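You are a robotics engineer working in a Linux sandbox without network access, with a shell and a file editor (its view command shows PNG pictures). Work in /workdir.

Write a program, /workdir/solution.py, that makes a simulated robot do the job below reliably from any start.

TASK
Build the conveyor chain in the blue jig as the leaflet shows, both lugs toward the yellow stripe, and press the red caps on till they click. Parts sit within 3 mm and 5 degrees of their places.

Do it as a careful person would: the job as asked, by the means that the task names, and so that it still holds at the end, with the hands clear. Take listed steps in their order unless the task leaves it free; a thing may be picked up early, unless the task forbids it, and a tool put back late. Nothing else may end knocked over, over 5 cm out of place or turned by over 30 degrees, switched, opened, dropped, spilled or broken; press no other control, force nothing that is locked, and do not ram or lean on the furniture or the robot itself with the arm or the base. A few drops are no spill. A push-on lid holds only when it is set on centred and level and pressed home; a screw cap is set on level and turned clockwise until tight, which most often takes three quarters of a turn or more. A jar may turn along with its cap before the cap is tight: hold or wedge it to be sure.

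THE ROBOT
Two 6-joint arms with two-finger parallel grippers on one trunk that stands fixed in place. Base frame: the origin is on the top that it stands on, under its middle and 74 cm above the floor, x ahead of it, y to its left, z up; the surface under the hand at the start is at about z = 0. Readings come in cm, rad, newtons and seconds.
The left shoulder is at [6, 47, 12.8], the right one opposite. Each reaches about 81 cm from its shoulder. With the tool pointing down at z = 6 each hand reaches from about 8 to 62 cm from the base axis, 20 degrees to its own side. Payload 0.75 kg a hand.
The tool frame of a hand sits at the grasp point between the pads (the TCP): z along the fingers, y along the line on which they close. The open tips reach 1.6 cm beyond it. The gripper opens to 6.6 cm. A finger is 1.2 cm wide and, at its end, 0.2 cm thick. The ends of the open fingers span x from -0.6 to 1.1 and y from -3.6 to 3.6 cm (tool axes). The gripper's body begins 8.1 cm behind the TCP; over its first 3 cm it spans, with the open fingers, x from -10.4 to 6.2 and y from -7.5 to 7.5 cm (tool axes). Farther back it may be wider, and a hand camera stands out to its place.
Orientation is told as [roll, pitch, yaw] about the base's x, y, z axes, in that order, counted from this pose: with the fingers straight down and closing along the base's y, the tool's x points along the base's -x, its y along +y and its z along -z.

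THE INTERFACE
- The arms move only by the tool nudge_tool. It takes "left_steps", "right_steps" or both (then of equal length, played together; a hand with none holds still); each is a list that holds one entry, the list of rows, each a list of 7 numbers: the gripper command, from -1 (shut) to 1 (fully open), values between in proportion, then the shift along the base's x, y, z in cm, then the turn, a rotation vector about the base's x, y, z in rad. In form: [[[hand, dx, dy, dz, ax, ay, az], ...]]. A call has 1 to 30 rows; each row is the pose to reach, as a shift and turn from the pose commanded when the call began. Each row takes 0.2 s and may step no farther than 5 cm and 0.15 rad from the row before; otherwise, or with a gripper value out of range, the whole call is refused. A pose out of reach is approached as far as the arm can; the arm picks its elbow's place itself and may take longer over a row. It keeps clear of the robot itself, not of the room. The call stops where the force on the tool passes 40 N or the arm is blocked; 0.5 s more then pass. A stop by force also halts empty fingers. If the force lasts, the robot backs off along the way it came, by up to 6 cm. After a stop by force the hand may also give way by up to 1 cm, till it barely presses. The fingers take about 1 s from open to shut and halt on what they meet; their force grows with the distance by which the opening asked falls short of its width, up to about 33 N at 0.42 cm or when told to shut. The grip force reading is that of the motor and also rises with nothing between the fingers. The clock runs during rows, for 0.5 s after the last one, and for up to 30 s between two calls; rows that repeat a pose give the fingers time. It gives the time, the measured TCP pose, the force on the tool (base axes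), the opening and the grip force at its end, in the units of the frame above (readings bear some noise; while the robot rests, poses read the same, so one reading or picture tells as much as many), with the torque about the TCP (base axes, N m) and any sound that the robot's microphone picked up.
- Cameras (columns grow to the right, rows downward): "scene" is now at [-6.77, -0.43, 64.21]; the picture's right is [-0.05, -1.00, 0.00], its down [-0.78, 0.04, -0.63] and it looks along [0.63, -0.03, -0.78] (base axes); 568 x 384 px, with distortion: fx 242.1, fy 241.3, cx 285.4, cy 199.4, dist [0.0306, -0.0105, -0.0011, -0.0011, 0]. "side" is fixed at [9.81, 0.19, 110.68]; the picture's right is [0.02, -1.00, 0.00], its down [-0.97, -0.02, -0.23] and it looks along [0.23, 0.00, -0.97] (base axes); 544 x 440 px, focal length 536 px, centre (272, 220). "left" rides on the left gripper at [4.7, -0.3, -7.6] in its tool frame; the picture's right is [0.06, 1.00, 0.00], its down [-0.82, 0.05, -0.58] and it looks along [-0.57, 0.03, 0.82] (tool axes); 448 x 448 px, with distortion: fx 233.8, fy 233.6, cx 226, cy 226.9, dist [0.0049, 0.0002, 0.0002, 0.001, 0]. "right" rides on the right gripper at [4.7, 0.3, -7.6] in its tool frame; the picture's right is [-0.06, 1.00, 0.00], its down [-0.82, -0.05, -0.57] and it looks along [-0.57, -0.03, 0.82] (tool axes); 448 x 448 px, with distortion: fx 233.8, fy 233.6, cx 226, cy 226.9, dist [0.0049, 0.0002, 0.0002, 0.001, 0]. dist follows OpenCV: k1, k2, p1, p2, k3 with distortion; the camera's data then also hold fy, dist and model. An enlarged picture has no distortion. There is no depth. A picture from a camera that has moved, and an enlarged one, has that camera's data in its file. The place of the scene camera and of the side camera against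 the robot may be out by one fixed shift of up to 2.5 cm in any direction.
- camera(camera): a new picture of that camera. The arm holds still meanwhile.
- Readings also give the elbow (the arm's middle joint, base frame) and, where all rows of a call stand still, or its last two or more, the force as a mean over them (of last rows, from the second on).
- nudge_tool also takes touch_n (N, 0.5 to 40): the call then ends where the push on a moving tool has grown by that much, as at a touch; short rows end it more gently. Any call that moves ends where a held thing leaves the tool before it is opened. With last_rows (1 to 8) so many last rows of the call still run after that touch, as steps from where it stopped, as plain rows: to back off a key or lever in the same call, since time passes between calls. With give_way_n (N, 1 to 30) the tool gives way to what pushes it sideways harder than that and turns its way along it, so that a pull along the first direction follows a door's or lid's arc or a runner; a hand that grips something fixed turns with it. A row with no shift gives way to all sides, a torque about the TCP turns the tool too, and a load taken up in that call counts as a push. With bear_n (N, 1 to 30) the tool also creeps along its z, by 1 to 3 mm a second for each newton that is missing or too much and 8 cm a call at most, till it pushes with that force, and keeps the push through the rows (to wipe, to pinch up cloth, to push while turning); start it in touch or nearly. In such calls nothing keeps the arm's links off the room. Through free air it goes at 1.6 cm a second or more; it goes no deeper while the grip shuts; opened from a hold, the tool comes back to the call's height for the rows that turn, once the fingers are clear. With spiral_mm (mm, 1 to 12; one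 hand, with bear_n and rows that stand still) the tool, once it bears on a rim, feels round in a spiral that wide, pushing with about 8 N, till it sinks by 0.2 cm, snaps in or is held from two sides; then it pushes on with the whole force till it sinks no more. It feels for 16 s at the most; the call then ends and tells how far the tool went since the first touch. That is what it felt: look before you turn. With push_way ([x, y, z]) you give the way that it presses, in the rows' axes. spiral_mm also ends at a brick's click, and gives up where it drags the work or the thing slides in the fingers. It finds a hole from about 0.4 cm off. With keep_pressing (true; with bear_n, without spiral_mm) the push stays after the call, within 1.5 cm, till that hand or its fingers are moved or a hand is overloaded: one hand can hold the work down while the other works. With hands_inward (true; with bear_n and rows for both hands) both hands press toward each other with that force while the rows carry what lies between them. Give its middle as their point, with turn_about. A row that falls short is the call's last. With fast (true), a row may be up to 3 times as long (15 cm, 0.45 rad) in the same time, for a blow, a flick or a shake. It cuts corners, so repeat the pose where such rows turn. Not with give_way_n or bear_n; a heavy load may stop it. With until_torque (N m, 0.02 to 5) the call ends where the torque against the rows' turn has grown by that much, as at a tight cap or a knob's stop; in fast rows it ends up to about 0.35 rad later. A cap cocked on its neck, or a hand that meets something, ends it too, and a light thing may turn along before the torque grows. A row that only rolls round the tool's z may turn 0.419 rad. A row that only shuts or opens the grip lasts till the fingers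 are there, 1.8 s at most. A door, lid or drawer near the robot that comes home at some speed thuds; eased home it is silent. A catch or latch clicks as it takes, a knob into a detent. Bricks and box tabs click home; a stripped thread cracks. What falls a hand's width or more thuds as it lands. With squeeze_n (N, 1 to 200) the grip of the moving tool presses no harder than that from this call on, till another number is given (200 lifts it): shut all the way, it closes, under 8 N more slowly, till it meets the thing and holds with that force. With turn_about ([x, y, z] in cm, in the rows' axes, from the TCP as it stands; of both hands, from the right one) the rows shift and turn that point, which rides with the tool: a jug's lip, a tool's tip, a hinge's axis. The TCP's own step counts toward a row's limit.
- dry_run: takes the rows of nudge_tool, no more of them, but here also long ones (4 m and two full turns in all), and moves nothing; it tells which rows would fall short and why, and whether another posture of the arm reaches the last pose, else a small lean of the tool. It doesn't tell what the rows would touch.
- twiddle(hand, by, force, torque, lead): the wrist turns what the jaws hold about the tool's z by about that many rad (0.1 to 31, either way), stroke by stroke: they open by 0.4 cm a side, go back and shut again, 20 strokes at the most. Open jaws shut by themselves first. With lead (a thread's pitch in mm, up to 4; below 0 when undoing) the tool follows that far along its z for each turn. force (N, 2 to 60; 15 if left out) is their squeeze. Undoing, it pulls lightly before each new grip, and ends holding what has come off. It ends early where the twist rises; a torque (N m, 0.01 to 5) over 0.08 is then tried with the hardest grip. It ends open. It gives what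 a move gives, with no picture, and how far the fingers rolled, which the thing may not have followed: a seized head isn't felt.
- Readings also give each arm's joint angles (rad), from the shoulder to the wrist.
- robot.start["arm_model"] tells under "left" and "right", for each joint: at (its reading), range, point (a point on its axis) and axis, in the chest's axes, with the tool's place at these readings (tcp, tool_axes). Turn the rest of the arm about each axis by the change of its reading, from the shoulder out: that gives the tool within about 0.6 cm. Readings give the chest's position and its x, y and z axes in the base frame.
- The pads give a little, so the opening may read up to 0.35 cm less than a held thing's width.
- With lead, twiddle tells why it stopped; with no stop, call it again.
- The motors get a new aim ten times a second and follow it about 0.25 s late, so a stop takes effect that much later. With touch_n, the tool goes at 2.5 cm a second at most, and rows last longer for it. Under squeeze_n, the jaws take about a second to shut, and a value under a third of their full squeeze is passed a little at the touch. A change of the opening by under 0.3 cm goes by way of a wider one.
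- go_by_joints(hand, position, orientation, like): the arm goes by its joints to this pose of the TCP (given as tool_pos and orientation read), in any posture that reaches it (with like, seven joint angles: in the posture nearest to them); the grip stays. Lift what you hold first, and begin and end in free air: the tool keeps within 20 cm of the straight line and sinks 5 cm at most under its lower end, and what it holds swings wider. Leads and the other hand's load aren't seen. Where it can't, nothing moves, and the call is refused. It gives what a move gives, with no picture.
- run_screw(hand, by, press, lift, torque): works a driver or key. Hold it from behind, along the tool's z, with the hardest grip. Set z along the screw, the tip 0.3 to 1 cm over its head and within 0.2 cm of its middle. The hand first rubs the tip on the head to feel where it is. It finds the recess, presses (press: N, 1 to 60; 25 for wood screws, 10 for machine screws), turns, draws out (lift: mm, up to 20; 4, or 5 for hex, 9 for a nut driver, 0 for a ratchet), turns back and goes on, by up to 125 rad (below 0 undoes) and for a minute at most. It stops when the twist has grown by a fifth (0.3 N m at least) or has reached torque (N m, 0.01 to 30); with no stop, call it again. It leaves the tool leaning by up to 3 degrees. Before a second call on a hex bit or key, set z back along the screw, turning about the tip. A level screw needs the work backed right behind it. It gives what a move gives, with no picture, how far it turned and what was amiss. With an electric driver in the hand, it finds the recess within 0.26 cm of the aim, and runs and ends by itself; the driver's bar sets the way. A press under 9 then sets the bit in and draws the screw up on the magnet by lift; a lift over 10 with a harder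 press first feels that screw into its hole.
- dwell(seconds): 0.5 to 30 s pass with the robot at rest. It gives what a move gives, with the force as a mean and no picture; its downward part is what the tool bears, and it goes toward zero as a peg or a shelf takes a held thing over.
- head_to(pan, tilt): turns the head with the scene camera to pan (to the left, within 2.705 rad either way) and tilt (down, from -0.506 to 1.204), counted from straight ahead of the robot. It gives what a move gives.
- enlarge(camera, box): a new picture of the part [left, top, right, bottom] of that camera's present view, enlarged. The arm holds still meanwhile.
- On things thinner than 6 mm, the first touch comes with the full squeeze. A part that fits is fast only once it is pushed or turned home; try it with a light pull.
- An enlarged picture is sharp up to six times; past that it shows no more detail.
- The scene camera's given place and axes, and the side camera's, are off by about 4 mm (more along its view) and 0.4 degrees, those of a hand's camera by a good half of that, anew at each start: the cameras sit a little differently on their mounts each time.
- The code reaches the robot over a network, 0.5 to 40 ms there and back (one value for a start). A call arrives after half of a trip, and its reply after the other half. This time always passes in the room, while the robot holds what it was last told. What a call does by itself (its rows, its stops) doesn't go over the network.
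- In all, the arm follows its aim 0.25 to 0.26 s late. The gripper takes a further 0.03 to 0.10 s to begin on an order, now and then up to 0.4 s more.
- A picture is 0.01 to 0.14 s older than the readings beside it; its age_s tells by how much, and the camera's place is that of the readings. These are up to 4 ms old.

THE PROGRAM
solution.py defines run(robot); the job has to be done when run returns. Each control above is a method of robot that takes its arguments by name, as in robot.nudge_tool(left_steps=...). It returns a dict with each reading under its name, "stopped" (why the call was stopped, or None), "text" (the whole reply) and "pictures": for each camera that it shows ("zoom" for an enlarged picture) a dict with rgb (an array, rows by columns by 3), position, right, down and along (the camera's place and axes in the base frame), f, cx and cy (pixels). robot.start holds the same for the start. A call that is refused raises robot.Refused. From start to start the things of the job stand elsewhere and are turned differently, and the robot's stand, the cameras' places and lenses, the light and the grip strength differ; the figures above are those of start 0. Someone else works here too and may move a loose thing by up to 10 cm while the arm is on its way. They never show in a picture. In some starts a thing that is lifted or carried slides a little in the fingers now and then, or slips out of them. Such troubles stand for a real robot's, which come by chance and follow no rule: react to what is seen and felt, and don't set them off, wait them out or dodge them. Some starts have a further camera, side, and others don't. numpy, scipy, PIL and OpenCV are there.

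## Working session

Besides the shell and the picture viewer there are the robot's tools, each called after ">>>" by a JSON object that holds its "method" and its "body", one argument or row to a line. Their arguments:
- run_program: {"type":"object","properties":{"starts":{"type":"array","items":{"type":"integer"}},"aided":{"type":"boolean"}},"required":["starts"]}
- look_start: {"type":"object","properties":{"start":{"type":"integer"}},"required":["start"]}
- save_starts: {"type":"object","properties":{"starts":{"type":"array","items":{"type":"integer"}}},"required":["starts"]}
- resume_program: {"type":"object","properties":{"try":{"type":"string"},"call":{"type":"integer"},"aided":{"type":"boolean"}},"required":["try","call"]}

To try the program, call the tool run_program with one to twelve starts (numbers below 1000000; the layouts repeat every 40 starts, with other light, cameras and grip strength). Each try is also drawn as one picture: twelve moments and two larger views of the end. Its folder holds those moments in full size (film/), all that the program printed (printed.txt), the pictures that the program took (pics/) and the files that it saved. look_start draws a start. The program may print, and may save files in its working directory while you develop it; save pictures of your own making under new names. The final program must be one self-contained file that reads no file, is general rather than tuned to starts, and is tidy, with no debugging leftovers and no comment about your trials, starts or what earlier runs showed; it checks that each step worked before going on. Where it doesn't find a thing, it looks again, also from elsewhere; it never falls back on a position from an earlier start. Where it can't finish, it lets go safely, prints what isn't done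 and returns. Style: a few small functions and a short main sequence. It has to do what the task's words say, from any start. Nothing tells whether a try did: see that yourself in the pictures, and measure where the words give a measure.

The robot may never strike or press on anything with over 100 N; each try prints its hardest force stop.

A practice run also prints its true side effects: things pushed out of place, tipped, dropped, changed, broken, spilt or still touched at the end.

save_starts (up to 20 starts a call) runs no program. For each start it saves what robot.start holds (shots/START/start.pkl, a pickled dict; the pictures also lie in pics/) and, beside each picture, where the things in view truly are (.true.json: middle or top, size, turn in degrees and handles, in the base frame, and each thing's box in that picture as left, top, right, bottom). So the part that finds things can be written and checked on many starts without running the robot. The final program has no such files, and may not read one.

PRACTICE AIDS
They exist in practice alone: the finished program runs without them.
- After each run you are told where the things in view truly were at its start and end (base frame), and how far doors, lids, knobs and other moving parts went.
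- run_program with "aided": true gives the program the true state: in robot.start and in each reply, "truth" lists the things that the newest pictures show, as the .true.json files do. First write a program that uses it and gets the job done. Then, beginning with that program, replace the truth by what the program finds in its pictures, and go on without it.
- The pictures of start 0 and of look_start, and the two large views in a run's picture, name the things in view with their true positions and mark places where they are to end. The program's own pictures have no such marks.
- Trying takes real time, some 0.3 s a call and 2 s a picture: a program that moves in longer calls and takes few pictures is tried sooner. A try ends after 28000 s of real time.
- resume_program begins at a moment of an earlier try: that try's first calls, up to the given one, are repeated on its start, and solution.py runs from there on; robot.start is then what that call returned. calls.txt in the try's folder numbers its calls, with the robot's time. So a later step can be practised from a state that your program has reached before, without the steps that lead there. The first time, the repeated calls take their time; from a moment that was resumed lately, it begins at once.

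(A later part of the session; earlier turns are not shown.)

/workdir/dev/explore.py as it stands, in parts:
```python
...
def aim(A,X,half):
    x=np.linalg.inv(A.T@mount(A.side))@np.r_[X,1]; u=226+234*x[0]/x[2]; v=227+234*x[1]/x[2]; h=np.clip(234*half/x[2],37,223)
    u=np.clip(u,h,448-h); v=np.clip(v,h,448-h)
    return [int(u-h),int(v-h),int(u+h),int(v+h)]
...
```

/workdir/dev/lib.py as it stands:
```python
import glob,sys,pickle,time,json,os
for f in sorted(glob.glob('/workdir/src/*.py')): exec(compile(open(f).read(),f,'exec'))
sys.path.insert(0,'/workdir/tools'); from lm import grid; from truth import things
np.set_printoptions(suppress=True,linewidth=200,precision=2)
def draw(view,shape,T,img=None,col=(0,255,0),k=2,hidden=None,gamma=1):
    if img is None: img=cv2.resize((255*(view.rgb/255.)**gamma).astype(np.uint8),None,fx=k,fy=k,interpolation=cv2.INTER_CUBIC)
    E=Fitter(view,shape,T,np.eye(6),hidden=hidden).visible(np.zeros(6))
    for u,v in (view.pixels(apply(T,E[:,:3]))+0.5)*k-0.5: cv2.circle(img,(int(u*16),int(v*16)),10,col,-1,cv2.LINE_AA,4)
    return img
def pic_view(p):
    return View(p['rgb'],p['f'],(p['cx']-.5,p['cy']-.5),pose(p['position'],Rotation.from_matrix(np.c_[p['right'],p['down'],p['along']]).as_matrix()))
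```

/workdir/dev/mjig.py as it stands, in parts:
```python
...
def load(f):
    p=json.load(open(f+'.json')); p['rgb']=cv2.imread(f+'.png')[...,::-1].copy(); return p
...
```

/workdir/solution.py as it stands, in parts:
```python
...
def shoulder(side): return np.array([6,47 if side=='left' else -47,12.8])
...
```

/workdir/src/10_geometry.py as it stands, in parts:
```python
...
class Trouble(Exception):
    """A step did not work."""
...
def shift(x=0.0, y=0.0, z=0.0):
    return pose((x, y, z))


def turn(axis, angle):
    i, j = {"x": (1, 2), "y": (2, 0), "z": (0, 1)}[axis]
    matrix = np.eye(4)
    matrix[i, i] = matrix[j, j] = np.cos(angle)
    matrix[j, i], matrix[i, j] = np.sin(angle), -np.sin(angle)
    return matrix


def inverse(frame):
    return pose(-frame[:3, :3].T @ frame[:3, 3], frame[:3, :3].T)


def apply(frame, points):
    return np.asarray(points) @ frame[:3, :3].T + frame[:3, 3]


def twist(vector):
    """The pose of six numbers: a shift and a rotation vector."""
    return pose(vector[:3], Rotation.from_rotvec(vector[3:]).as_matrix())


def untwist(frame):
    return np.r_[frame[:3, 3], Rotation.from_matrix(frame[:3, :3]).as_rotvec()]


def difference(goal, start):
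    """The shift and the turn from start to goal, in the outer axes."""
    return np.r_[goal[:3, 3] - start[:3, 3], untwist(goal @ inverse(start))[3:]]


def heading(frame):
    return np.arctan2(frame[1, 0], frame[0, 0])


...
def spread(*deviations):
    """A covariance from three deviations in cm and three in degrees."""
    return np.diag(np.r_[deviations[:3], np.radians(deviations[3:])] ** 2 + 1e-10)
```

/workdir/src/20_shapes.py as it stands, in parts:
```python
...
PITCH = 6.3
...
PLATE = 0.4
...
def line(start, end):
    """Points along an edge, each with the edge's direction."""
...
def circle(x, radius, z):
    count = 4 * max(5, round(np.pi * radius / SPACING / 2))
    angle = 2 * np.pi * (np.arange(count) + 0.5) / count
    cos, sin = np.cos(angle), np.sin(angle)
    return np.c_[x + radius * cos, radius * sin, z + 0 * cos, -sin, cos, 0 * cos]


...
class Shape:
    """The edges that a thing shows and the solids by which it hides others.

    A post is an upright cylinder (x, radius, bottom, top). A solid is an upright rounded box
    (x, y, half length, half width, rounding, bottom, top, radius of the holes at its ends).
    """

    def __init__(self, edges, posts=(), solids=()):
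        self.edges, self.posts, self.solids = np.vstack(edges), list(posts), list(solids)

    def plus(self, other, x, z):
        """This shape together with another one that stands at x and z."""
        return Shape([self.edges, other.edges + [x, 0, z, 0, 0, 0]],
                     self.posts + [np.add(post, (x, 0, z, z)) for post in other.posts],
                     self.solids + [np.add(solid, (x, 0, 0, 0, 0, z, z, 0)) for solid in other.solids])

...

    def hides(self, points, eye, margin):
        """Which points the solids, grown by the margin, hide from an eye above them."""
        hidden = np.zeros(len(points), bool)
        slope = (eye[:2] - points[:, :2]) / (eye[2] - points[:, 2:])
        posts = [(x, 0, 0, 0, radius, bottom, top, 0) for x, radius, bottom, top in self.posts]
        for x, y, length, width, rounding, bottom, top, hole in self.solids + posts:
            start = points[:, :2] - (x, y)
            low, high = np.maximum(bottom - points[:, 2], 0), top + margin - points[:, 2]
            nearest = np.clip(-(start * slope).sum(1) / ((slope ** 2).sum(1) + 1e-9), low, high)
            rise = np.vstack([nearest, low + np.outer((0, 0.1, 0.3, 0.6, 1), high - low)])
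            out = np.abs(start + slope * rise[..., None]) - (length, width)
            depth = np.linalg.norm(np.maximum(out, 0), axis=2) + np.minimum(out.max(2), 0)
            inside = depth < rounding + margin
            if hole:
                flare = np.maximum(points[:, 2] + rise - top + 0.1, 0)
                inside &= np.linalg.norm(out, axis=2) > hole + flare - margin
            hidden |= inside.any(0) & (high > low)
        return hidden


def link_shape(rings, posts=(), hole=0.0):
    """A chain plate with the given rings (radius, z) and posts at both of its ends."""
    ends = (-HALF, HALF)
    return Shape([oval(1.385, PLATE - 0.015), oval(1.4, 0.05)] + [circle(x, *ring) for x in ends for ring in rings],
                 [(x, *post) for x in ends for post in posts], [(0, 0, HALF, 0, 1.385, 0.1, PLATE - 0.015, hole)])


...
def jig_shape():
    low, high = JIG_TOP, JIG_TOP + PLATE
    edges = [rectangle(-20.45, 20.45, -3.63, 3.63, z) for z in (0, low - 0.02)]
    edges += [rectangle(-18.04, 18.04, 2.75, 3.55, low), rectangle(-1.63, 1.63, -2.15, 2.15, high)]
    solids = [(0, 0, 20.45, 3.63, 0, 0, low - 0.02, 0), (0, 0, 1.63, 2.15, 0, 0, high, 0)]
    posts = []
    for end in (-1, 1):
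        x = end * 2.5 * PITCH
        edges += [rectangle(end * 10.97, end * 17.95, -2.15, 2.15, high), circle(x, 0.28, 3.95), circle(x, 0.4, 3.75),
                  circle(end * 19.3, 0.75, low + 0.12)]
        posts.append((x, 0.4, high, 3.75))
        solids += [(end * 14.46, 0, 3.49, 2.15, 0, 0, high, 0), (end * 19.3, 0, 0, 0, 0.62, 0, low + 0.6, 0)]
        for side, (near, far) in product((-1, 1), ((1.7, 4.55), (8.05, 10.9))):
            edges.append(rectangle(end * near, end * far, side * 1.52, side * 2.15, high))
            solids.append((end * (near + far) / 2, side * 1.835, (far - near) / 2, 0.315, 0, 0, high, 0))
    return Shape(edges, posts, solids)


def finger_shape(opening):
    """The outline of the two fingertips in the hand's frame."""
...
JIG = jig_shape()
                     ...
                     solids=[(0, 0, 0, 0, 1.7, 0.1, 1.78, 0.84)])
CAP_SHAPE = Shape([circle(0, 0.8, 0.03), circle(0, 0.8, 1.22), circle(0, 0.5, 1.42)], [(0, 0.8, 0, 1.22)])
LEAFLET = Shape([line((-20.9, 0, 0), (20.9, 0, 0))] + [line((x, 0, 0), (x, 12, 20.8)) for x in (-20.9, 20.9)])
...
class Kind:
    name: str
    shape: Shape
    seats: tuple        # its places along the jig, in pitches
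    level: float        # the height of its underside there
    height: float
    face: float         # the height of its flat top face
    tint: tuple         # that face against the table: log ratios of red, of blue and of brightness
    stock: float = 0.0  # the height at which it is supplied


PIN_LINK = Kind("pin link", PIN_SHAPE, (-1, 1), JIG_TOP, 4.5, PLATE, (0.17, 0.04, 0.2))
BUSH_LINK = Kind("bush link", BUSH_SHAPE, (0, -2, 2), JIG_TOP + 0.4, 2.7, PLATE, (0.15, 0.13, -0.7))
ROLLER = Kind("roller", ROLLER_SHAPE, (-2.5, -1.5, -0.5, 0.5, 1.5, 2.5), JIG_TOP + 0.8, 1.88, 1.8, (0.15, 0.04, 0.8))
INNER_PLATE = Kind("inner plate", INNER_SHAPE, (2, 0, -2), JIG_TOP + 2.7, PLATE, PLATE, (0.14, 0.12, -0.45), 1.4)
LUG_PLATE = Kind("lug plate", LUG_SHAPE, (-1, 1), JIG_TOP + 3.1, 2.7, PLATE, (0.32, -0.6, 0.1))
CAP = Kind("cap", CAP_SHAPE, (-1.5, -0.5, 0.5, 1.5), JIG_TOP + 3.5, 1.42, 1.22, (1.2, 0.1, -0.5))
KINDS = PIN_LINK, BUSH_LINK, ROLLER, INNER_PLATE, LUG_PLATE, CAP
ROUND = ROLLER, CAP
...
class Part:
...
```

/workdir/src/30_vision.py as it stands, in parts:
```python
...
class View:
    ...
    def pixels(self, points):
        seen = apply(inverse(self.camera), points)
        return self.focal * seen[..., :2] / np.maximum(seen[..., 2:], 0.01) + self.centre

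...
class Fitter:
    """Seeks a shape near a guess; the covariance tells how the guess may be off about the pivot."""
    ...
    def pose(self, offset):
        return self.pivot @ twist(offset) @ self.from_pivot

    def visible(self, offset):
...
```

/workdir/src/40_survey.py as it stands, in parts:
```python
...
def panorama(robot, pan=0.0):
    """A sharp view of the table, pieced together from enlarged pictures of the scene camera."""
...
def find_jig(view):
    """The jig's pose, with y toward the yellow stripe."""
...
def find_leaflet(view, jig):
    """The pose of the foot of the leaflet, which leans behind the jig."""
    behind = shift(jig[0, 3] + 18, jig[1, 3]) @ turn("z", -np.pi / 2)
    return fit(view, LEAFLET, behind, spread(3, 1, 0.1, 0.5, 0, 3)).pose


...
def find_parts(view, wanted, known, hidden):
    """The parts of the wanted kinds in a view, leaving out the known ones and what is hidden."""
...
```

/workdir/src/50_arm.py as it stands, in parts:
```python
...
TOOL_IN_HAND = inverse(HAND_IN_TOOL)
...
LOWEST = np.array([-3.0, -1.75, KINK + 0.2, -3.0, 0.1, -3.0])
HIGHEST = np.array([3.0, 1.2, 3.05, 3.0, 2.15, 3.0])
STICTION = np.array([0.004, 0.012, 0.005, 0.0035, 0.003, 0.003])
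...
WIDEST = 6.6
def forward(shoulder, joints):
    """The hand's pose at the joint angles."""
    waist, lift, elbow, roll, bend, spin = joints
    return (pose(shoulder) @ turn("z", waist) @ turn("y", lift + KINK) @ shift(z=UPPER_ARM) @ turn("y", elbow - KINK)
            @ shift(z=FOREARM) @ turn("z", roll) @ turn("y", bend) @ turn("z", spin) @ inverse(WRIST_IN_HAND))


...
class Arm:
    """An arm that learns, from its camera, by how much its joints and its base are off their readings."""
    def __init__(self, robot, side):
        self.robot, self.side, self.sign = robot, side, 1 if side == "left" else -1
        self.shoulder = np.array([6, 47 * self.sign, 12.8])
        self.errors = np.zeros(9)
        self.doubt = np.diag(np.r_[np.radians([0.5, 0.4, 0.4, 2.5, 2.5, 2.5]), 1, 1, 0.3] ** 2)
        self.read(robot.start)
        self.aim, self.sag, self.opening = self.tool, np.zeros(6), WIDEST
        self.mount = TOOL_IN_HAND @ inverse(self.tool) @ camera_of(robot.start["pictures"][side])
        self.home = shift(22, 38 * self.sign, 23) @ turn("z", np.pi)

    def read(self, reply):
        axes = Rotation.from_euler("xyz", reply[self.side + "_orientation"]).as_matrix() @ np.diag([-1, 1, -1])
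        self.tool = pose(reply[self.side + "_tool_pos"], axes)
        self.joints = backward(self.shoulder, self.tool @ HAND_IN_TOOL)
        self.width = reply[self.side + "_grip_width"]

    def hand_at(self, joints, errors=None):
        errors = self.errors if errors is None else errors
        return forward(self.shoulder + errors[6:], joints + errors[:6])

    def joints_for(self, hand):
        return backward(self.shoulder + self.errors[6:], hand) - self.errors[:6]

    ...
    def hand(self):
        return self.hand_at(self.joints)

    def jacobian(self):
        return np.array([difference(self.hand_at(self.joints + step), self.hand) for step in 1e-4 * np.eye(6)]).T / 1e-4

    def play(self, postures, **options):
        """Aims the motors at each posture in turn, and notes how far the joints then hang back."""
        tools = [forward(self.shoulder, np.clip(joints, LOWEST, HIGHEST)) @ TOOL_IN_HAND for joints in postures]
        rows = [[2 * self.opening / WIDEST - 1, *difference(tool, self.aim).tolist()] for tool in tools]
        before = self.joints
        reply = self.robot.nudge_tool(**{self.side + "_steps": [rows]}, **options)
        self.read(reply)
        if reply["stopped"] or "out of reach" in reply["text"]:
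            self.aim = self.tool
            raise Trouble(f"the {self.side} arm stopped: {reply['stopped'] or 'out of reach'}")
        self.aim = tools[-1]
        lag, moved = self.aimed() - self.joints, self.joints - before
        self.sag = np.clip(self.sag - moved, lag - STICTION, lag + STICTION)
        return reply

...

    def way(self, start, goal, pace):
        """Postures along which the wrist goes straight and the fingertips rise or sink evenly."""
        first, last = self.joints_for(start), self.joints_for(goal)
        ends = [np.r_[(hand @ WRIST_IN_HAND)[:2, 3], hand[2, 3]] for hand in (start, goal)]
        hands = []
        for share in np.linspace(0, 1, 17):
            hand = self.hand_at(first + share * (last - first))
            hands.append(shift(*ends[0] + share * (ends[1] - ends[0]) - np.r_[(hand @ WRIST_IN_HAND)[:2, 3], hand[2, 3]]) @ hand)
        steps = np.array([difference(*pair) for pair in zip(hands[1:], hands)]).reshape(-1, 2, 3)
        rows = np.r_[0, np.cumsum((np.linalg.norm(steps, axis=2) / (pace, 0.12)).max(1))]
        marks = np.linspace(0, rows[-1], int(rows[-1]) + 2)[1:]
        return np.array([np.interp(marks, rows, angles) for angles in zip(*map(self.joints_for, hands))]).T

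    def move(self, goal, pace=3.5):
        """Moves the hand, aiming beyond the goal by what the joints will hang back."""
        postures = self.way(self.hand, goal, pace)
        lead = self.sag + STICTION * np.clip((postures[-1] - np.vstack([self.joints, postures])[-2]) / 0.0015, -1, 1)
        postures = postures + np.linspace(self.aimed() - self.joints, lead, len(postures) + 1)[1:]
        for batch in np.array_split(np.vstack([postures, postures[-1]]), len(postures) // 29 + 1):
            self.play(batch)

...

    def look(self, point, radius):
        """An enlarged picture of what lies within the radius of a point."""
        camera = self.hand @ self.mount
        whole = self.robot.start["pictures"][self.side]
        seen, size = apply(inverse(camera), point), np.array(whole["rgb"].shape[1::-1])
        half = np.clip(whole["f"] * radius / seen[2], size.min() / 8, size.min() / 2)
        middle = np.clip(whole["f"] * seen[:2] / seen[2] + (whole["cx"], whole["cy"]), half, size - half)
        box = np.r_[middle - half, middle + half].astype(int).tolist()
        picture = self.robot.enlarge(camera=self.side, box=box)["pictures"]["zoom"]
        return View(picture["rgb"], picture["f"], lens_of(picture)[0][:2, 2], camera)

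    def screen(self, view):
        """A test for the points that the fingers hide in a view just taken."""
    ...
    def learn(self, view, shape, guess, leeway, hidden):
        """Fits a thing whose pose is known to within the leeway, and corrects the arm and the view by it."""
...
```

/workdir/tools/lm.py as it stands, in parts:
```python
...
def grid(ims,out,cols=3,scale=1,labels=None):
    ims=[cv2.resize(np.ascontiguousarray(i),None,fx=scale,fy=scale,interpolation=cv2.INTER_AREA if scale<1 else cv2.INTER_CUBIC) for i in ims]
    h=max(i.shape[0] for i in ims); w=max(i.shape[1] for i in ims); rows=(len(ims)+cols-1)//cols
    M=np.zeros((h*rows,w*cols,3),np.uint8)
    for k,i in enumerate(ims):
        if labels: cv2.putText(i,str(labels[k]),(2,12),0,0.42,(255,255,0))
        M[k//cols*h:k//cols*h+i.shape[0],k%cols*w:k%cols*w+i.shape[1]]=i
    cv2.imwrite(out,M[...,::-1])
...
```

```bash
cd /workdir && python - <<'EOF'
p='src/50_arm.py'; s=open(p).read()
a=s.index("    def play(self"); b=s.index("    def way(self")
s=s[:a]+'''    def play(self, postures, free=True, **options):
        """Aims the motors at each posture in turn. In free air a joint ends within its stiction of the aim."""
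        start, *tools = (forward(self.shoulder, joints) @ TOOL_IN_HAND for joints in [self.aim, *np.clip(postures, LOWEST, HIGHEST)])
        rows = [[2 * self.opening / WIDEST - 1, *difference(tool, start).tolist()] for tool in tools]
        before = self.joints
        reply = self.robot.nudge_tool(**{self.side + "_steps": [rows]}, **options)
        self.read(reply)
        if reply["stopped"] or "out of reach" in reply["text"]:
            self.aim = self.joints
            raise Trouble(f"the {self.side} arm stopped: {reply['stopped'] or 'out of reach'}")
        self.aim = np.clip(postures[-1], LOWEST, HIGHEST)
        if free:
            self.aim = np.clip(self.aim, self.joints - STICTION, self.joints + STICTION)
        return reply

'''+s[b:]
s=s.replace("        before = self.joints\n","")
s=s.replace("self.aim, self.sag, self.opening = self.tool, np.zeros(6), WIDEST","self.aim, self.opening = self.joints, WIDEST")
a=s.index("    def move(self"); b=s.index("    def look(self")
s=s[:a]+'''    def move(self, goal, pace=3.5, **options):
        """Moves the hand, aiming beyond the goal by what the joints will hang back."""
        postures = self.way(self.hand, goal, pace)
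        lead = STICTION * np.clip((postures[-1] - np.vstack([self.joints, postures])[-5:][0]) / 0.002, -1, 1)
        postures = postures + np.linspace(self.aim - self.joints, lead, len(postures) + 1)[1:]
        for batch in np.array_split(np.vstack([postures, postures[-1]]), len(postures) // 29 + 1):
            self.play(batch, **options)

    def settle(self, goal, within=0.1, tries=4):
        """Moves the hand and corrects it till it reads close to the goal."""
        for _ in range(tries):
            self.move(goal, 1.5)
            miss = difference(goal, self.hand)
            if np.hypot(*miss[:2]) < within and abs(miss[2]) < 2 * within and np.linalg.norm(miss[3:]) < within / 5:
                break

    def grip(self, opening, **options):
        self.opening = min(opening, WIDEST)
        self.play([self.aim] * 2, free=False, **options)

'''+s[b:]
s+='''
    def check_mount(self, views):
        """Corrects the camera's place on the hand by where the views show the fingers."""
        fits = [fit(view, finger_shape(self.width), view.camera @ inverse(self.mount), spread(0.25, 0.25, 0.45, 0.3, 0.3, 0.3), view.camera)
                for view in views]
        self.mount = self.mount @ inverse(twist(np.median([found.offset for found in fits], axis=0)))
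'''
open(p,'w').write(s)

p='src/20_shapes.py'; s=open(p).read()
a=s.index("    def plus(self"); b=s.index("    def hides(self")
s=s[:a]+'''    def plus(self, other, place):
        """This shape together with another one that stands at a place, hardly turned."""
        edges = np.c_[apply(place, other.edges[:, :3]), other.edges[:, 3:] @ place[:3, :3].T]
        z = place[2, 3]
        posts = [(*apply(place, (x, y, 0))[:2], radius, bottom + z, top + z) for x, y, radius, bottom, top in other.posts]
        solids = [(*apply(place, (x, y, 0))[:2], *size, bottom + z, top + z, hole) for x, y, *size, bottom, top, hole in other.solids]
        return Shape([self.edges, edges], self.posts + posts, self.solids + solids)

    def outline(self, eye):
        """The edges and the sides of the posts, as seen from the eye."""
        edges = [self.edges]
        for (x, y, radius, bottom, top), side in product(self.posts, (-1, 1)):
            angle = np.arctan2(eye[1] - y, eye[0] - x)
            angle += side * np.arccos(radius / max(radius, np.hypot(eye[0] - x, eye[1] - y)))
            foot = x + radius * np.cos(angle), y + radius * np.sin(angle)
            edges.append(line((*foot, bottom), (*foot, top)))
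        return np.vstack(edges)

'''+s[b:]
s=s.replace("cylinder (x, radius","cylinder (x, y, radius").replace("[(x, 0, 0, 0, radius, bottom, top, 0) for x, radius, bottom, top in self.posts]","[(x, y, 0, 0, radius, bottom, top, 0) for x, y, radius, bottom, top in self.posts]")
s=s.replace("[(x, *post) for x in ends","[(x, 0, *post) for x in ends").replace("(x, 0.4, high, 3.75)","(x, 0, 0.4, high, 3.75)").replace("[(0, 0.8, 0, 1.22)]","[(0, 0, 0.8, 0, 1.22)]")
open(p,'w').write(s)
p='src/40_survey.py'; s=open(p).read()
import re
s=re.sub(r"\n *if DEBUG.*","",s)
open(p,'w').write(s)
EOF
cat > src/60_bench.py <<'EOF'
# ---------------------------------------------------------------- what is known of the bench

def behind(view, shape, place, margin=0.05):
    """A test for the points that a thing hides in a view."""
    back = inverse(place)
    return lambda points: shape.hides(apply(back, points), (back @ view.camera)[:3, 3], margin)


def either(*tests):
    return lambda points: np.any([test(points) for test in tests], axis=0)


def blocks(shape, place):
    """A shape's solids as obstacles: (pose, half sizes, rounding of the upright edges)."""
    posts = [(x, y, 0, 0, radius, bottom, top + 0.2, 0) for x, y, radius, bottom, top in shape.posts]
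    return [(place @ shift(x, y, (bottom + top) / 2), (length, width, (top - bottom) / 2), rounding)
            for x, y, length, width, rounding, bottom, top, _ in shape.solids + posts]


class Obstacles:
    def __init__(self, boxes):
        places, sizes, roundings = zip(*boxes)
        self.backs = np.array([inverse(place) for place in places])
        self.sizes, self.roundings = np.array(sizes)[:, None], np.array(roundings)[:, None]

    def distance(self, points):
        out = np.abs(points @ self.backs[:, :3, :3].transpose(0, 2, 1) + self.backs[:, None, :3, 3]) - self.sizes
        aside = np.hypot(*np.maximum(out[..., :2], 0).transpose(2, 0, 1)) + np.minimum(out[..., :2].max(2), 0) - self.roundings
        both = np.array([aside, out[..., 2]])
        return (np.hypot(*np.maximum(both, 0)) + np.minimum(both.max(0), 0)).min(0)


class Bench:
    """The jig, the parts built into it (in its frame) and the loose parts, as the scene camera places them."""

    def __init__(self, robot):
        self.robot, self.arms = robot, [Arm(robot, "left"), Arm(robot, "right")]
        self.jig = self.leaflet = None
        self.built, self.loose = [], []
        self.pegs = {seat: np.array([seat * PITCH, 0]) for seat in ROLLER.seats}

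    def chain(self):
        shape = JIG
        for part in self.built:
            shape = shape.plus(part.kind.shape, part.pose)
        return shape

    def seat(self, kind, seat):
        """A part's place in the jig's frame, by the pins and posts as they were last seen."""
        if kind in ROUND:
            return shift(*self.pegs[seat], kind.level)
        first, last = self.pegs[seat - 0.5], self.pegs[seat + 0.5]
        return shift(*(first + last) / 2, kind.level) @ turn("z", np.arctan2(*(last - first)[::-1]))

    def missing(self):
        have = [part.kind for part in self.built + self.loose]
        return [kind for kind in KINDS for _ in range(len(kind.seats) - have.count(kind))]

    def covered(self, view):
        """A test for the points that lie behind the jig or the leaflet in a view."""
        sheet = apply(self.leaflet, [(-21, 0, 0), (21, 0, 0), (21, 19, 33), (-21, 19, 33)]) - view.camera[:3, 3]
        normals = np.cross(sheet, np.roll(sheet, 1, axis=0))
        return either(behind(view, self.chain(), self.jig), lambda points: ((points - view.camera[:3, 3]) @ normals.T > 0).all(1))

    def obstacles(self, without=None):
        boxes = [(self.leaflet @ turn("x", -np.pi / 6) @ shift(0, 8, 19), (21, 8, 19), 0),
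                 (self.leaflet @ shift(y=30), (100, 10, 100), 0), (self.jig @ shift(x=73), (10, 100, 100), 0),
                 (shift(), (0, 0, 3), 5.5), (shift(-1), (0, 0, 70), 4), (shift(6, 47), (0, 0, 3), 11), (shift(6, -47), (0, 0, 3), 11),
                 (shift(6, 47), (0, 0, 20), 7.5), (shift(6, -47), (0, 0, 20), 7.5)]
        boxes += blocks(self.chain(), self.jig)
        for part in self.loose:
            if part is not without:
                boxes += blocks(part.kind.shape, part.pose)
        return Obstacles(boxes + self.rack)

    def survey(self):
        """Looks over the table till every part is accounted for."""
        self.loose = []
        for pan in (0.0, 0.25, -0.25):
            view = panorama(self.robot, pan)
            if self.jig is None:
                jig = find_jig(view)
                if jig is None:
                    continue
                self.lowered, self.jig = shift(z=-jig[2, 3]), shift(*jig[:2, 3]) @ turn("z", heading(jig))
            view.camera = self.lowered @ view.camera
            if self.leaflet is None:
                self.leaflet = find_leaflet(view, self.jig)
            self.loose += find_parts(view, self.missing(), self.loose, self.covered(view))
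            if not self.missing():
                break
        if self.jig is None:
            raise Trouble("the jig was not found")
        self.rack = [(part.pose @ shift(x, 0, -0.7), (0.4, 4, 0.7), 0) for part in self.loose if part.kind is INNER_PLATE for x in (-2.3, 2.3)]
EOF
cat > src/65_plan.py <<'EOF'
# ---------------------------------------------------------------- choosing how to hold a part

TILTS = np.radians([-25, -12, 0, 10, 20, 28, 35])
CRUISE = 10.0
BODY = np.array(list(product((-4, 6.5), (-7.5, 0, 7.5), (9.7, 14))) + [(9, 0, 13), (0, 0, 22)])


@dataclass
class Grasp:
    cost: float
    arm: Arm
    tilt: float
    taken: float  # the hand's turn about the part where it is taken
    given: float  # and where it is set down


def width_of(kind):
    return {ROLLER: 3.4, CAP: 1.6, LUG_PLATE: 3.8}.get(kind, 2.8)


def hold(kind, angle, tilt):
    """The hand's pose in the frame of the part that it holds; a tilt brings the camera over the part."""
    if kind in ROUND:
        return turn("z", angle) @ shift(z=0.9 if kind is ROLLER else 0.75) @ turn("y", -tilt) @ shift(z=-0.5)
    middle = shift(y=0.5 if kind is LUG_PLATE else 0, z=0.02 + 0.52 * abs(np.sin(tilt)))
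    return middle @ turn("z", angle) @ turn("y", -tilt)


def finger_points(opening):
    outline = np.array([(-0.55, 0.2, 0), (0.55, 0.2, 0), (-0.7, 0.45, 1.2), (0.85, 0.5, 1.2), (-0.85, 0.8, 2.6), (1.2, 0.85, 2.6),
                        (-1, 0.5, 3.8), (1.5, 0.5, 3.8), (-1.2, 1.5, 5), (1.9, 1.5, 5), (-1.5, 2.5, 8), (2.5, 2.5, 8)])
    outline[:, 1] += opening / 2
    return np.vstack([outline, outline * (1, -1, 1)])


def awkwardness(arm, hand, opening, obstacles):
    """A cost that grows as a pose of the hand nears the joints' limits or an obstacle."""
    cost = 0.0
    for joints in arm.joints_for(hand), arm.joints_for(shift(z=max(2.0, CRUISE - hand[2, 3])) @ hand):
        room = np.minimum(joints - LOWEST, HIGHEST - joints)
        if room.min() < 0.1:
            return np.inf
        cost += 8 * (np.maximum((0, 0, 0.5, 0, 0.55, 0.3) - room, 0) ** 2).sum() + 0.5 * joints[3] ** 2
    fingers = obstacles.distance(apply(hand, finger_points(opening))).min()
    body = apply(hand, BODY)
    body = min(obstacles.distance(body).min(), body[:, 2].min())
    return cost + 4 * max(0.6 - fingers, 0) ** 2 + 0.3 * max(4 - body, 0) ** 2 + 20 * max(1 - body, 0)


def best_grasp(arms, kind, source, target, obstacles):
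    """The least awkward way for one of the arms to take a part at the source and set it down at the target."""
    angles = np.arange(0, 2 * np.pi, np.pi / 12 if kind in ROUND else np.pi)
    grasps = []
    for arm, tilt in product(arms, TILTS):
        take, give = (np.array([awkwardness(arm, place @ hold(kind, angle, tilt), width_of(kind) + 0.8, obstacles) for angle in angles])
                      for place in (source, target))
        i, j = (take.argmin(), give.argmin()) if kind in ROUND else [(take + give).argmin()] * 2
        grasps.append(Grasp(take[i] + give[j] + (8 if kind is CAP else 3) * (tilt - 0.05) ** 2, arm, tilt, angles[i], angles[j]))
    return min(grasps, key=lambda grasp: grasp.cost)


def relay_place(bench, part, target, obstacles):
    """The free place on the table from which a part is best taken anew, and the cost of going by it."""
    spots = np.array(list(product(np.arange(12, 30, 2.0), np.arange(-14, 15, 2.0), [0.5])))
    need = 3.5 if part.kind in ROUND else 6.5
    crowding = np.maximum(need - obstacles.distance(spots), 0) ** 2 + 0.002 * spots[:, 1] ** 2 + 0.002 * (spots[:, 0] - 18) ** 2
    options = []
    for spot, angle in product(spots[np.argsort(crowding)[:4]], [0] if part.kind in ROUND else np.arange(0, 2 * np.pi, np.pi / 4)):
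        place = shift(*spot[:2]) @ turn("z", angle)
        gap = obstacles.distance(apply(place, part.kind.shape.edges[::4, :3])).min()
        legs = (best_grasp(bench.arms, part.kind, *ends, obstacles).cost for ends in ((part.pose, place), (place, target)))
        options.append((sum(legs) + 2 * max(1.5 - gap, 0) ** 2, place))
    return min(options, key=lambda option: option[0])
EOF
cat > dev/t6.py <<'EOF'
exec(open('/workdir/dev/lib.py').read())
class Replay:
    def __init__(s,L,st): s.L=list(L); s.start=st
    def head_to(s,**k): pass
    def camera(s,camera): return dict(pictures={camera:s.L.pop(0)['pic']})
    def enlarge(s,**k): return dict(pictures={'zoom':s.L.pop(0)['pic']})
for s in [int(a) for a in sys.argv[1:]] or (0,1,3,7,8,12,17,18,19):
    L=pickle.load(open(f'runs/007_start{s}/log.pkl','rb'))[0]
    B=Bench(Replay(L,pickle.load(open(f'shots/{s}/start.pkl','rb')))); B.survey(); t=time.time()
    print(s,B.jig[:2,3],len(B.loose))
    for k in KINDS:
        o=[]
        for p,seat in zip(sorted([p for p in B.loose if p.kind is k],key=lambda p:-p.pose[1,3]),sorted(k.seats)):
            O=B.obstacles(p); T=B.jig@B.seat(k,seat); g=best_grasp(B.arms,k,p.pose,T,O)
            o.append(f"{g.arm.side[0]}{np.degrees(g.tilt):.0f}:{g.cost:.1f}"+(f"/{relay_place(B,p,T,O)[0]:.1f}" if g.cost>2 else ''))
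            B.loose.remove(p); B.built.append(Part(k,B.seat(k,seat)))
        print('  ',k.name[:3],*o,end=' |')
    print(round(time.time()-t))
EOF
python dev/t6.py
```

```text
0 [36.15  3.81] 20
   pin l0:1.3 l10:1.6 |   bus l-12:1.8 l0:1.4 r20:3.2/2.6 |   rol l35:1.8 r35:1.7 r20:0.5 r-12:0.4 r0:0.0 r0:0.0 |   inn l0:0.0 l0:0.0 l28:0.9 |   lug r28:1.3 r0:0.0 |   cap l0:0.5 l10:0.8 l10:0.8 r0:0.5 |2
1 [36.06 -6.23] 20
   pin l10:1.3 r10:1.6 |   bus l10:1.5 r0:1.4 r0:1.4 |   rol l20:0.5 r10:0.2 r0:0.0 r0:0.0 r0:0.0 r10:0.2 |   inn l0:0.0 l20:0.4 l-25:inf/0.0 |   lug l-25:inf/1.1 r0:0.0 |   cap l10:0.8 r0:0.5 r0:0.5 r0:0.5 |3
3 [26.23  4.03] 20
   pin l0:1.3 r0:1.3 |   bus l0:1.4 r10:1.4 r-25:5.7/4.6 |   rol l28:0.9 r28:0.8 r10:0.1 r0:0.0 r0:0.0 r0:0.0 |   inn l0:0.0 l0:0.0 l20:0.3 |   lug r20:17.9/0.1 r0:0.0 |   cap l0:0.5 l0:0.5 r0:0.5 r0:0.5 |3
7 [35.41  3.76] 20
   pin l0:1.3 r0:1.8 |   bus l-25:2.5/2.3 l0:1.4 r-12:2.1/2.1 |   rol l10:0.1 l0:0.0 l0:0.0 r10:0.1 r0:0.0 r0:0.0 |   inn l0:0.0 l0:0.0 l28:0.8 |   lug r28:1.7 r0:0.0 |   cap l0:0.5 l0:0.5 r10:0.9 r0:0.5 |3
8 [36.11  4.48] 20
   pin l0:1.3 r0:1.3 |   bus l0:1.4 l10:2.0 r10:1.7 |   rol l0:0.0 r35:1.8 r20:0.6 r10:0.1 r0:0.0 r0:0.0 |   inn l0:0.0 l0:0.0 l20:0.8 |   lug r28:1.2 r0:0.1 |   cap l0:0.5 l0:0.5 l0:0.6 r0:0.5 |1
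12 [26.22  4.27] 20
   pin l20:22.7/22.7 l0:1.3 |   bus l10:1.8 l0:1.4 r0:1.7 |   rol l0:0.0 r28:0.9 r10:0.1 r0:0.0 r0:0.0 r0:0.0 |   inn l0:0.0 l0:0.0 l10:0.3 |   lug r20:0.5 r-12:0.5 |   cap l0:0.5 r10:0.9 r0:0.5 r0:0.5 |2
17 [26.61  3.43] 20
   pin l0:1.3 l0:1.3 |   bus l0:1.4 l0:1.4 r0:2.6/2.7 |   rol l28:1.0 r-25:1.7 r10:0.1 r0:0.0 r0:0.0 r10:0.1 |   inn l0:0.1 l0:0.0 l20:0.3 |   lug l0:0.0 r0:0.1 |   cap l0:0.5 l-12:2.2/1.9 l0:0.5 r0:0.5 |4
18 [26.24 -6.36] 20
   pin r0:1.6 r0:1.3 |   bus l0:1.4 l10:1.5 r0:1.4 |   rol r20:0.3 r0:0.0 r28:1.0 r0:0.0 r35:2.2/2.2 r0:0.0 |   inn l0:0.0 l10:0.1 l35:1.7 |   lug r0:0.0 r0:0.0 |   cap r0:0.5 r0:0.5 r0:0.5 r0:0.5 |3
19 [31.43 -1.5 ] 20
   pin l0:1.3 r-12:1.5 |   bus l0:1.4 r10:2.4/2.4 r0:1.4 |   rol l-12:0.2 r20:0.3 r10:0.1 r0:0.0 r0:0.0 r0:0.0 |   inn l0:0.0 l0:0.1 l35:1.3 |   lug r10:0.1 r10:0.1 |   cap l0:0.5 r-12:1.4 r0:0.5 r0:0.5 |2
```

```bash
cd /workdir && python - <<'EOF'
p='src/65_plan.py'; s=open(p).read()
s=s.replace("for place in (source, target))","for place in (source, shift(z=0.6) @ target))")
s=s.replace("i, j = (take.argmin(), give.argmin()) if kind in ROUND else [(take + give).argmin()] * 2","i, j = [(take + give).argmin()] * 2 if kind is LUG_PLATE else (take.argmin(), give.argmin())")
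open(p,'w').write(s)
p='src/60_bench.py'; s=open(p).read()
s=s.replace('''(shift(), (0, 0, 3), 5.5), (shift(-1), (0, 0, 70), 4), (shift(6, 47), (0, 0, 3), 11), (shift(6, -47), (0, 0, 3), 11),
                 (shift(6, 47), (0, 0, 20), 7.5), (shift(6, -47), (0, 0, 20), 7.5)]
''','''(shift(), (0, 0, 3), 5.5), (shift(-1), (0, 0, 70), 4)]
        boxes += [(shift(*arm.shoulder[:2]), (0, 0, top), radius) for arm in self.arms for top, radius in ((2, 10.5), (8, 7), (20, 5))]
''')
open(p,'w').write(s)
p='src/20_shapes.py'; s=open(p).read()
s=s.replace("    height: float\n","    entry: float        # the height at which it meets what guides it\n")
s=s.replace("JIG_TOP, 4.5, PLATE","JIG_TOP, 1.65, PLATE").replace("0.4, 2.7, PLATE","0.4, 5.75, PLATE").replace("0.8, 1.88, 1.8","0.8, 4.35, 1.8").replace("2.7, PLATE, PLATE","2.7, 4.35, PLATE").replace("3.1, 2.7, PLATE","3.1, 5.75, PLATE").replace("3.5, 1.42, 1.22","3.5, 5.75, 1.22")
open(p,'w').write(s)
EOF
cat > src/70_task.py <<'EOF'
# ---------------------------------------------------------------- handling

def raised(hand, height=CRUISE):
    return shift(z=max(0, height - hand[2, 3])) @ hand


def travel(bench, arm, goal):
    """Goes up, across and down, by way of the open middle of the table if need be."""
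    if arm.hand[2, 3] < CRUISE - 1.5:
        arm.move(raised(arm.hand), 1.5)
    obstacles = bench.obstacles()
    room = [obstacles.distance(apply(arm.hand_at(joints), np.vstack([BODY, finger_points(6)]))).min()
            for joints in [arm.joints, *arm.way(arm.hand, raised(goal), 3)]]
    if min(room) < min(2.5, room[0] - 0.3, room[-1] - 0.3):
        arm.move(shift(24, 20 * arm.sign, 13) @ turn("z", np.pi))
    arm.move(raised(goal))
    if goal[2, 3] < CRUISE - 0.5:
        arm.move(goal, 1.5)


def park(bench, but=None):
    for arm in bench.arms:
        if arm is not but and np.linalg.norm(difference(arm.home, arm.hand)[:3]) > 5:
            travel(bench, arm, arm.home)


def calibrate(bench, arm):
    """Lets an arm learn its errors from a few looks at the jig."""
    park(bench, but=arm)
    x, y = bench.jig[:2, 3]
    stations = [shift(x + dx, y + arm.sign * dy, z) @ turn("z", arm.sign * angle)
                for dx, dy, z, angle in ((0, 15, 11, 1.7), (2, 14, 10, 3.1), (0, 15, 10, 4.6))]
    looks = []
    for station in stations:
        travel(bench, arm, station)
        looks.append((arm.joints, arm.look(apply(arm.hand, (1, 0, -4)), 9)))
    arm.check_mount([view for _, view in looks])
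    supports = []
    for arm.joints, view in looks:
        view.camera = arm.hand @ arm.mount
        supports.append(arm.learn(view, JIG, bench.jig, 0, arm.screen(view)).support)
    if np.median(supports) < SURE:
        raise Trouble(f"the {arm.side} hand's camera does not see the jig")


def radius_of(kind):
    return {ROLLER: 1.7, CAP: 0.8}.get(kind, 4.55)


def pick(bench, part, grasp):
    """Takes a loose part and returns its pose in the hand."""
    arm, kind = grasp.arm, part.kind
    grip = hold(kind, grasp.taken, grasp.tilt)
    park(bench, but=arm)
    arm.opening = WIDEST
    travel(bench, arm, raised(part.pose @ grip, 8))
    view = arm.look(part.pose[:3, 3], radius_of(kind) + 3)
    hidden = either(arm.screen(view), behind(view, bench.chain(), bench.jig))
    found = arm.learn(view, kind.shape, part.pose, spread(0.4, 0.4, 0, 0, 0, 0 if kind in ROUND else 3), hidden)
    if found.support < SURE:
        raise Trouble(f"the {kind.name} is not where it was")
    arm.opening = width_of(kind) + 1.2
    arm.settle(shift(z=2) @ found.pose @ grip, 0.2, 2)
    view = arm.look(found.pose[:3, 3], radius_of(kind) + 1.5)
    hidden = either(arm.screen(view), behind(view, bench.chain(), bench.jig))
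    found = fit(view, kind.shape, found.pose, spread(0.15, 0.15, 0.15, 0.4, 0.4, 0.5), hidden=hidden)
    if found.support < SURE:
        raise Trouble(f"the {kind.name} is not where it was")
    arm.settle(shift(z=0.6) @ found.pose @ grip, 0.12, 3)
    arm.move(shift(z=0 if kind in ROUND else -0.15) @ found.pose @ grip, 0.4, free=kind in ROUND)
    arm.grip(0)
    if abs(arm.width - width_of(kind) + 0.15) > 0.35:
        raise Trouble(f"the fingers missed the {kind.name}")
    in_hand = inverse(arm.hand) @ found.pose
    in_hand[1, 3] = inverse(grip)[1, 3]
    return in_hand


def see_held(arm, view, kind, in_hand):
    found = fit(view, kind.shape, arm.hand @ in_hand, spread(0.25, 0.08, 0.2, 1, 3, 1.5), arm.hand, arm.screen(view))
    if found.support < SURE - 0.1:
        raise Trouble(f"the {kind.name} is not seen in the hand")
    return inverse(arm.hand) @ found.pose


def insert(bench, kind, seat, grasp, in_hand):
    arm, chain = grasp.arm, bench.chain()
    place = bench.seat(kind, seat) @ turn("z", grasp.given - grasp.taken)
    travel(bench, arm, bench.jig @ raised(place, 7.5) @ inverse(in_hand))
    jig = None
    for look in range(4):
        view = arm.look(apply(arm.hand, (0.7, 0, -0.5)), 6.5)
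        in_hand = see_held(arm, view, kind, in_hand)
        hidden = either(arm.screen(view), behind(view, kind.shape, arm.hand @ in_hand))
        if jig is None:
            found = arm.learn(view, chain, bench.jig, 0, hidden)
        else:
            found = fit(view, chain, jig, spread(0.15, 0.15, 0.15, 0.4, 0.4, 0.4), jig @ place, hidden)
        if found.support < SURE - 0.1:
            raise Trouble("the jig is not seen")
        jig = found.pose
        hover = jig @ raised(place, kind.entry + 0.45) @ inverse(in_hand)
        miss = difference(hover, arm.hand)
        arm.settle(hover, 0.08 if look else 0.2)
        if np.linalg.norm(miss[:3]) < 0.4:
            break
    for depth in (kind.entry - 0.5, kind.level - 0.4):
        arm.move(jig @ shift(z=depth - kind.level) @ place @ inverse(in_hand), 0.4, free=False)
        note('rel', untwist(inverse(jig @ place) @ arm.hand @ in_hand) * [1, 1, 1, 57, 57, 57])
    if kind is CAP:
        goal = arm.joints_for(jig @ place @ inverse(in_hand))
        for force in (5, 10, 15, 20, 25):
            aim = goal + arm.jacobian()[2] * -force / STIFFNESS
            reply = arm.play(np.linspace(arm.aim, aim, 4)[1:], free=False)
            note('press', force, untwist(inverse(jig @ place) @ arm.hand @ in_hand) * [1, 1, 1, 57, 57, 57])
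            if "click" in reply["text"]:
                break
        arm.play(np.linspace(arm.aim, arm.joints, 5)[1:], free=False)
    arm.look(apply(arm.hand, (0.7, 0, -0.5)), 6.5)
    arm.aim = arm.joints
    arm.grip(width_of(kind) + 0.9)
    arm.move(shift(z=2.5) @ arm.hand, 0.8)
    view = arm.look((jig @ place)[:3, 3], 7)
    hidden = either(arm.screen(view), behind(view, kind.shape, jig @ place))
    jig = fit(view, chain, jig, spread(0.15, 0.15, 0.15, 0.4, 0.4, 0.4), jig @ place, hidden).pose
    place = bench.seat(kind, seat)
    found = fit(view, kind.shape, jig @ place, spread(0.1, 0.1, 0.2, 1.5, 1.5, 1), hidden=either(arm.screen(view), behind(view, chain, jig, -0.03)))
    note('SEATED', kind.name, seat, untwist(inverse(jig @ shift(seat * PITCH, 0, kind.level)) @ found.pose) * [1, 1, 1, 57, 57, 57], found.support)
    if kind in (PIN_LINK, BUSH_LINK):
        for end in (-0.5, 0.5):
            if abs(seat + end) < 2:
                bench.pegs[seat + end] = apply(inverse(jig) @ found.pose, (end * PITCH, 0, 0))[:2]
    bench.built.append(Part(kind, bench.seat(kind, seat)))


def run(robot):
    bench = Bench(robot)
    for arm in bench.arms:
        arm.move(arm.home)
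    bench.survey()
    for arm in bench.arms[::-1]:
        calibrate(bench, arm)
    for kind in KINDS:
        parts = sorted((part for part in bench.loose if part.kind is kind), key=lambda part: (inverse(bench.jig) @ part.pose)[0, 3])
        for part, seat in zip(parts, sorted(kind.seats)):
            grasp = best_grasp(bench.arms, kind, part.pose, bench.jig @ bench.seat(kind, seat), bench.obstacles(part))
            note('PART', kind.name, seat, part.pose[:3, 3], grasp.arm.side, grasp.cost, np.degrees([grasp.tilt, grasp.taken, grasp.given]))
            in_hand = pick(bench, part, grasp)
            bench.loose.remove(part)
            insert(bench, kind, seat, grasp, in_hand)
EOF
cat > dev/wrap.py <<'EOF'


# ================================================================ development wrapper
import pickle, traceback, sys, time as _time
np.set_printoptions(suppress=True, linewidth=200, precision=2)
_OUT, _REPLIES, _SHOTS = [], [], []
_STATE = dict(time=0.0)


def note(*items):
    _OUT.append(f"{len(_REPLIES):4d} " + " ".join(f"{i:.2f}" if isinstance(i, float) else str(i) for i in items))


class _Recorder:
    def __init__(self, robot):
        self._robot, self.start, self.Refused = robot, robot.start, robot.Refused

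    def __getattr__(self, name):
        def call(**options):
            reply = getattr(self._robot, name)(**options)
            kept = dict(reply, pictures={k: dict(p, rgb=None) for k, p in reply.get("pictures", {}).items()})
            _REPLIES.append((name, options, kept))
            return reply
        return call


_fit, _play, _look, _run = fit, Arm.play, Arm.look, run


def fit(view, shape, guess, covariance, pivot=None, hidden=None):
    found = _fit(view, shape, guess, covariance, pivot, hidden)
    if hasattr(view, "marks"):
        edges = Fitter(view, shape, found.pose, np.eye(6), hidden=hidden).visible(np.zeros(6))
        view.marks.append(view.pixels(apply(found.pose, edges[:, :3])).astype(np.float32))
        note("   fit", sys._getframe(1).f_code.co_name, len(edges), float(found.support), found.offset * [1, 1, 1, 57, 57, 57], "z", float(found.pose[2, 3]))
    return found


def _logged_look(self, *arguments):
    view = _look(self, *arguments)
    view.marks = []
    _SHOTS.append((len(_REPLIES), view.marks))
    return view


def _logged_play(self, postures, *arguments, **options):
    try:
        return _play(self, postures, *arguments, **options)
    finally:
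        r = _REPLIES[-1][2]
        caller = sys._getframe(1)
        goal = caller.f_locals.get("goal")
        miss = difference(self.hand, goal) * [1, 1, 1, 57, 57, 57] if getattr(goal, "shape", 0) == (4, 4) else ""
        extra = [l for l in r["text"].split("\n") if not l.startswith(("time", "left_", "right_", "chest", "head pan", "left joints", "right joints"))]
        note("     ", self.side[0], caller.f_code.co_name, r.get("time"), self.hand[:3, 3], miss, "w", self.width, "F", r.get(self.side + "_contact_force"), *extra)


Arm.look, Arm.play = _logged_look, _logged_play


def run(robot):
    try:
        _run(_Recorder(robot))
    except Exception:
        note(traceback.format_exc())
        print(traceback.format_exc()[-300:])
    finally:
        open("out.txt", "w").write("\n".join(_OUT) + "\n")
        pickle.dump((robot.start, _REPLIES, _SHOTS), open("log.pkl", "wb"))
EOF
cat > tools/build.py <<'EOF'
import glob,sys
s='\n\n'.join(open(f).read() for f in sorted(glob.glob('/workdir/src/*.py')))
if 'final' not in sys.argv:
    s+=open('/workdir/dev/wrap.py').read()
    for extra in sys.argv[1:]: s+='\n'+open(extra).read()
open('/workdir/solution.py','w').write(s); compile(s,'solution.py','exec'); print(s.count('\n'),'lines')
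EOF
cat > tools/sh.py <<'EOF'
"""sh.py RUN first last [cols scale raw] | RUN a,b,c 0: hand pictures with the fitted edges -> view/a.png"""
import sys,pickle,glob,cv2,numpy as np
sys.path.insert(0,'/workdir/tools'); from lm import grid
def shots(run,pick,raw=False,gamma=.8):
    d=glob.glob(f'/workdir/runs/*{run}')[-1]; S=pickle.load(open(d+'/log.pkl','rb'))[2]; ims=[];lab=[]
    for n,marks in S:
        if pick(n):
            im=(255*(cv2.imread(f'{d}/pics/{n+1:03d}_zoom.png')[...,::-1]/255.)**gamma).astype(np.uint8).copy()
            for m,c in zip([] if raw else marks[-4:],[(0,255,0),(255,0,255),(0,255,255),(255,128,0)]):
                for u,v in m: cv2.circle(im,(int(u*16),int(v*16)),8,c,-1,cv2.LINE_AA,4)
            ims.append(im);lab.append(f'{run} {n}')
    return ims,lab
if __name__=='__main__':
    a=sys.argv; L=eval(a[2]+',')
    ims,lab=shots(a[1],(lambda n:n in L) if a[3]=='0' else (lambda n:L[0]<=n<=int(a[3])),len(a)>6)
    grid(ims,'/workdir/view/a.png',int(a[4]) if len(a)>4 else 4,float(a[5]) if len(a)>5 else 1,lab)
EOF
python tools/build.py
```

```text
1055 lines
```

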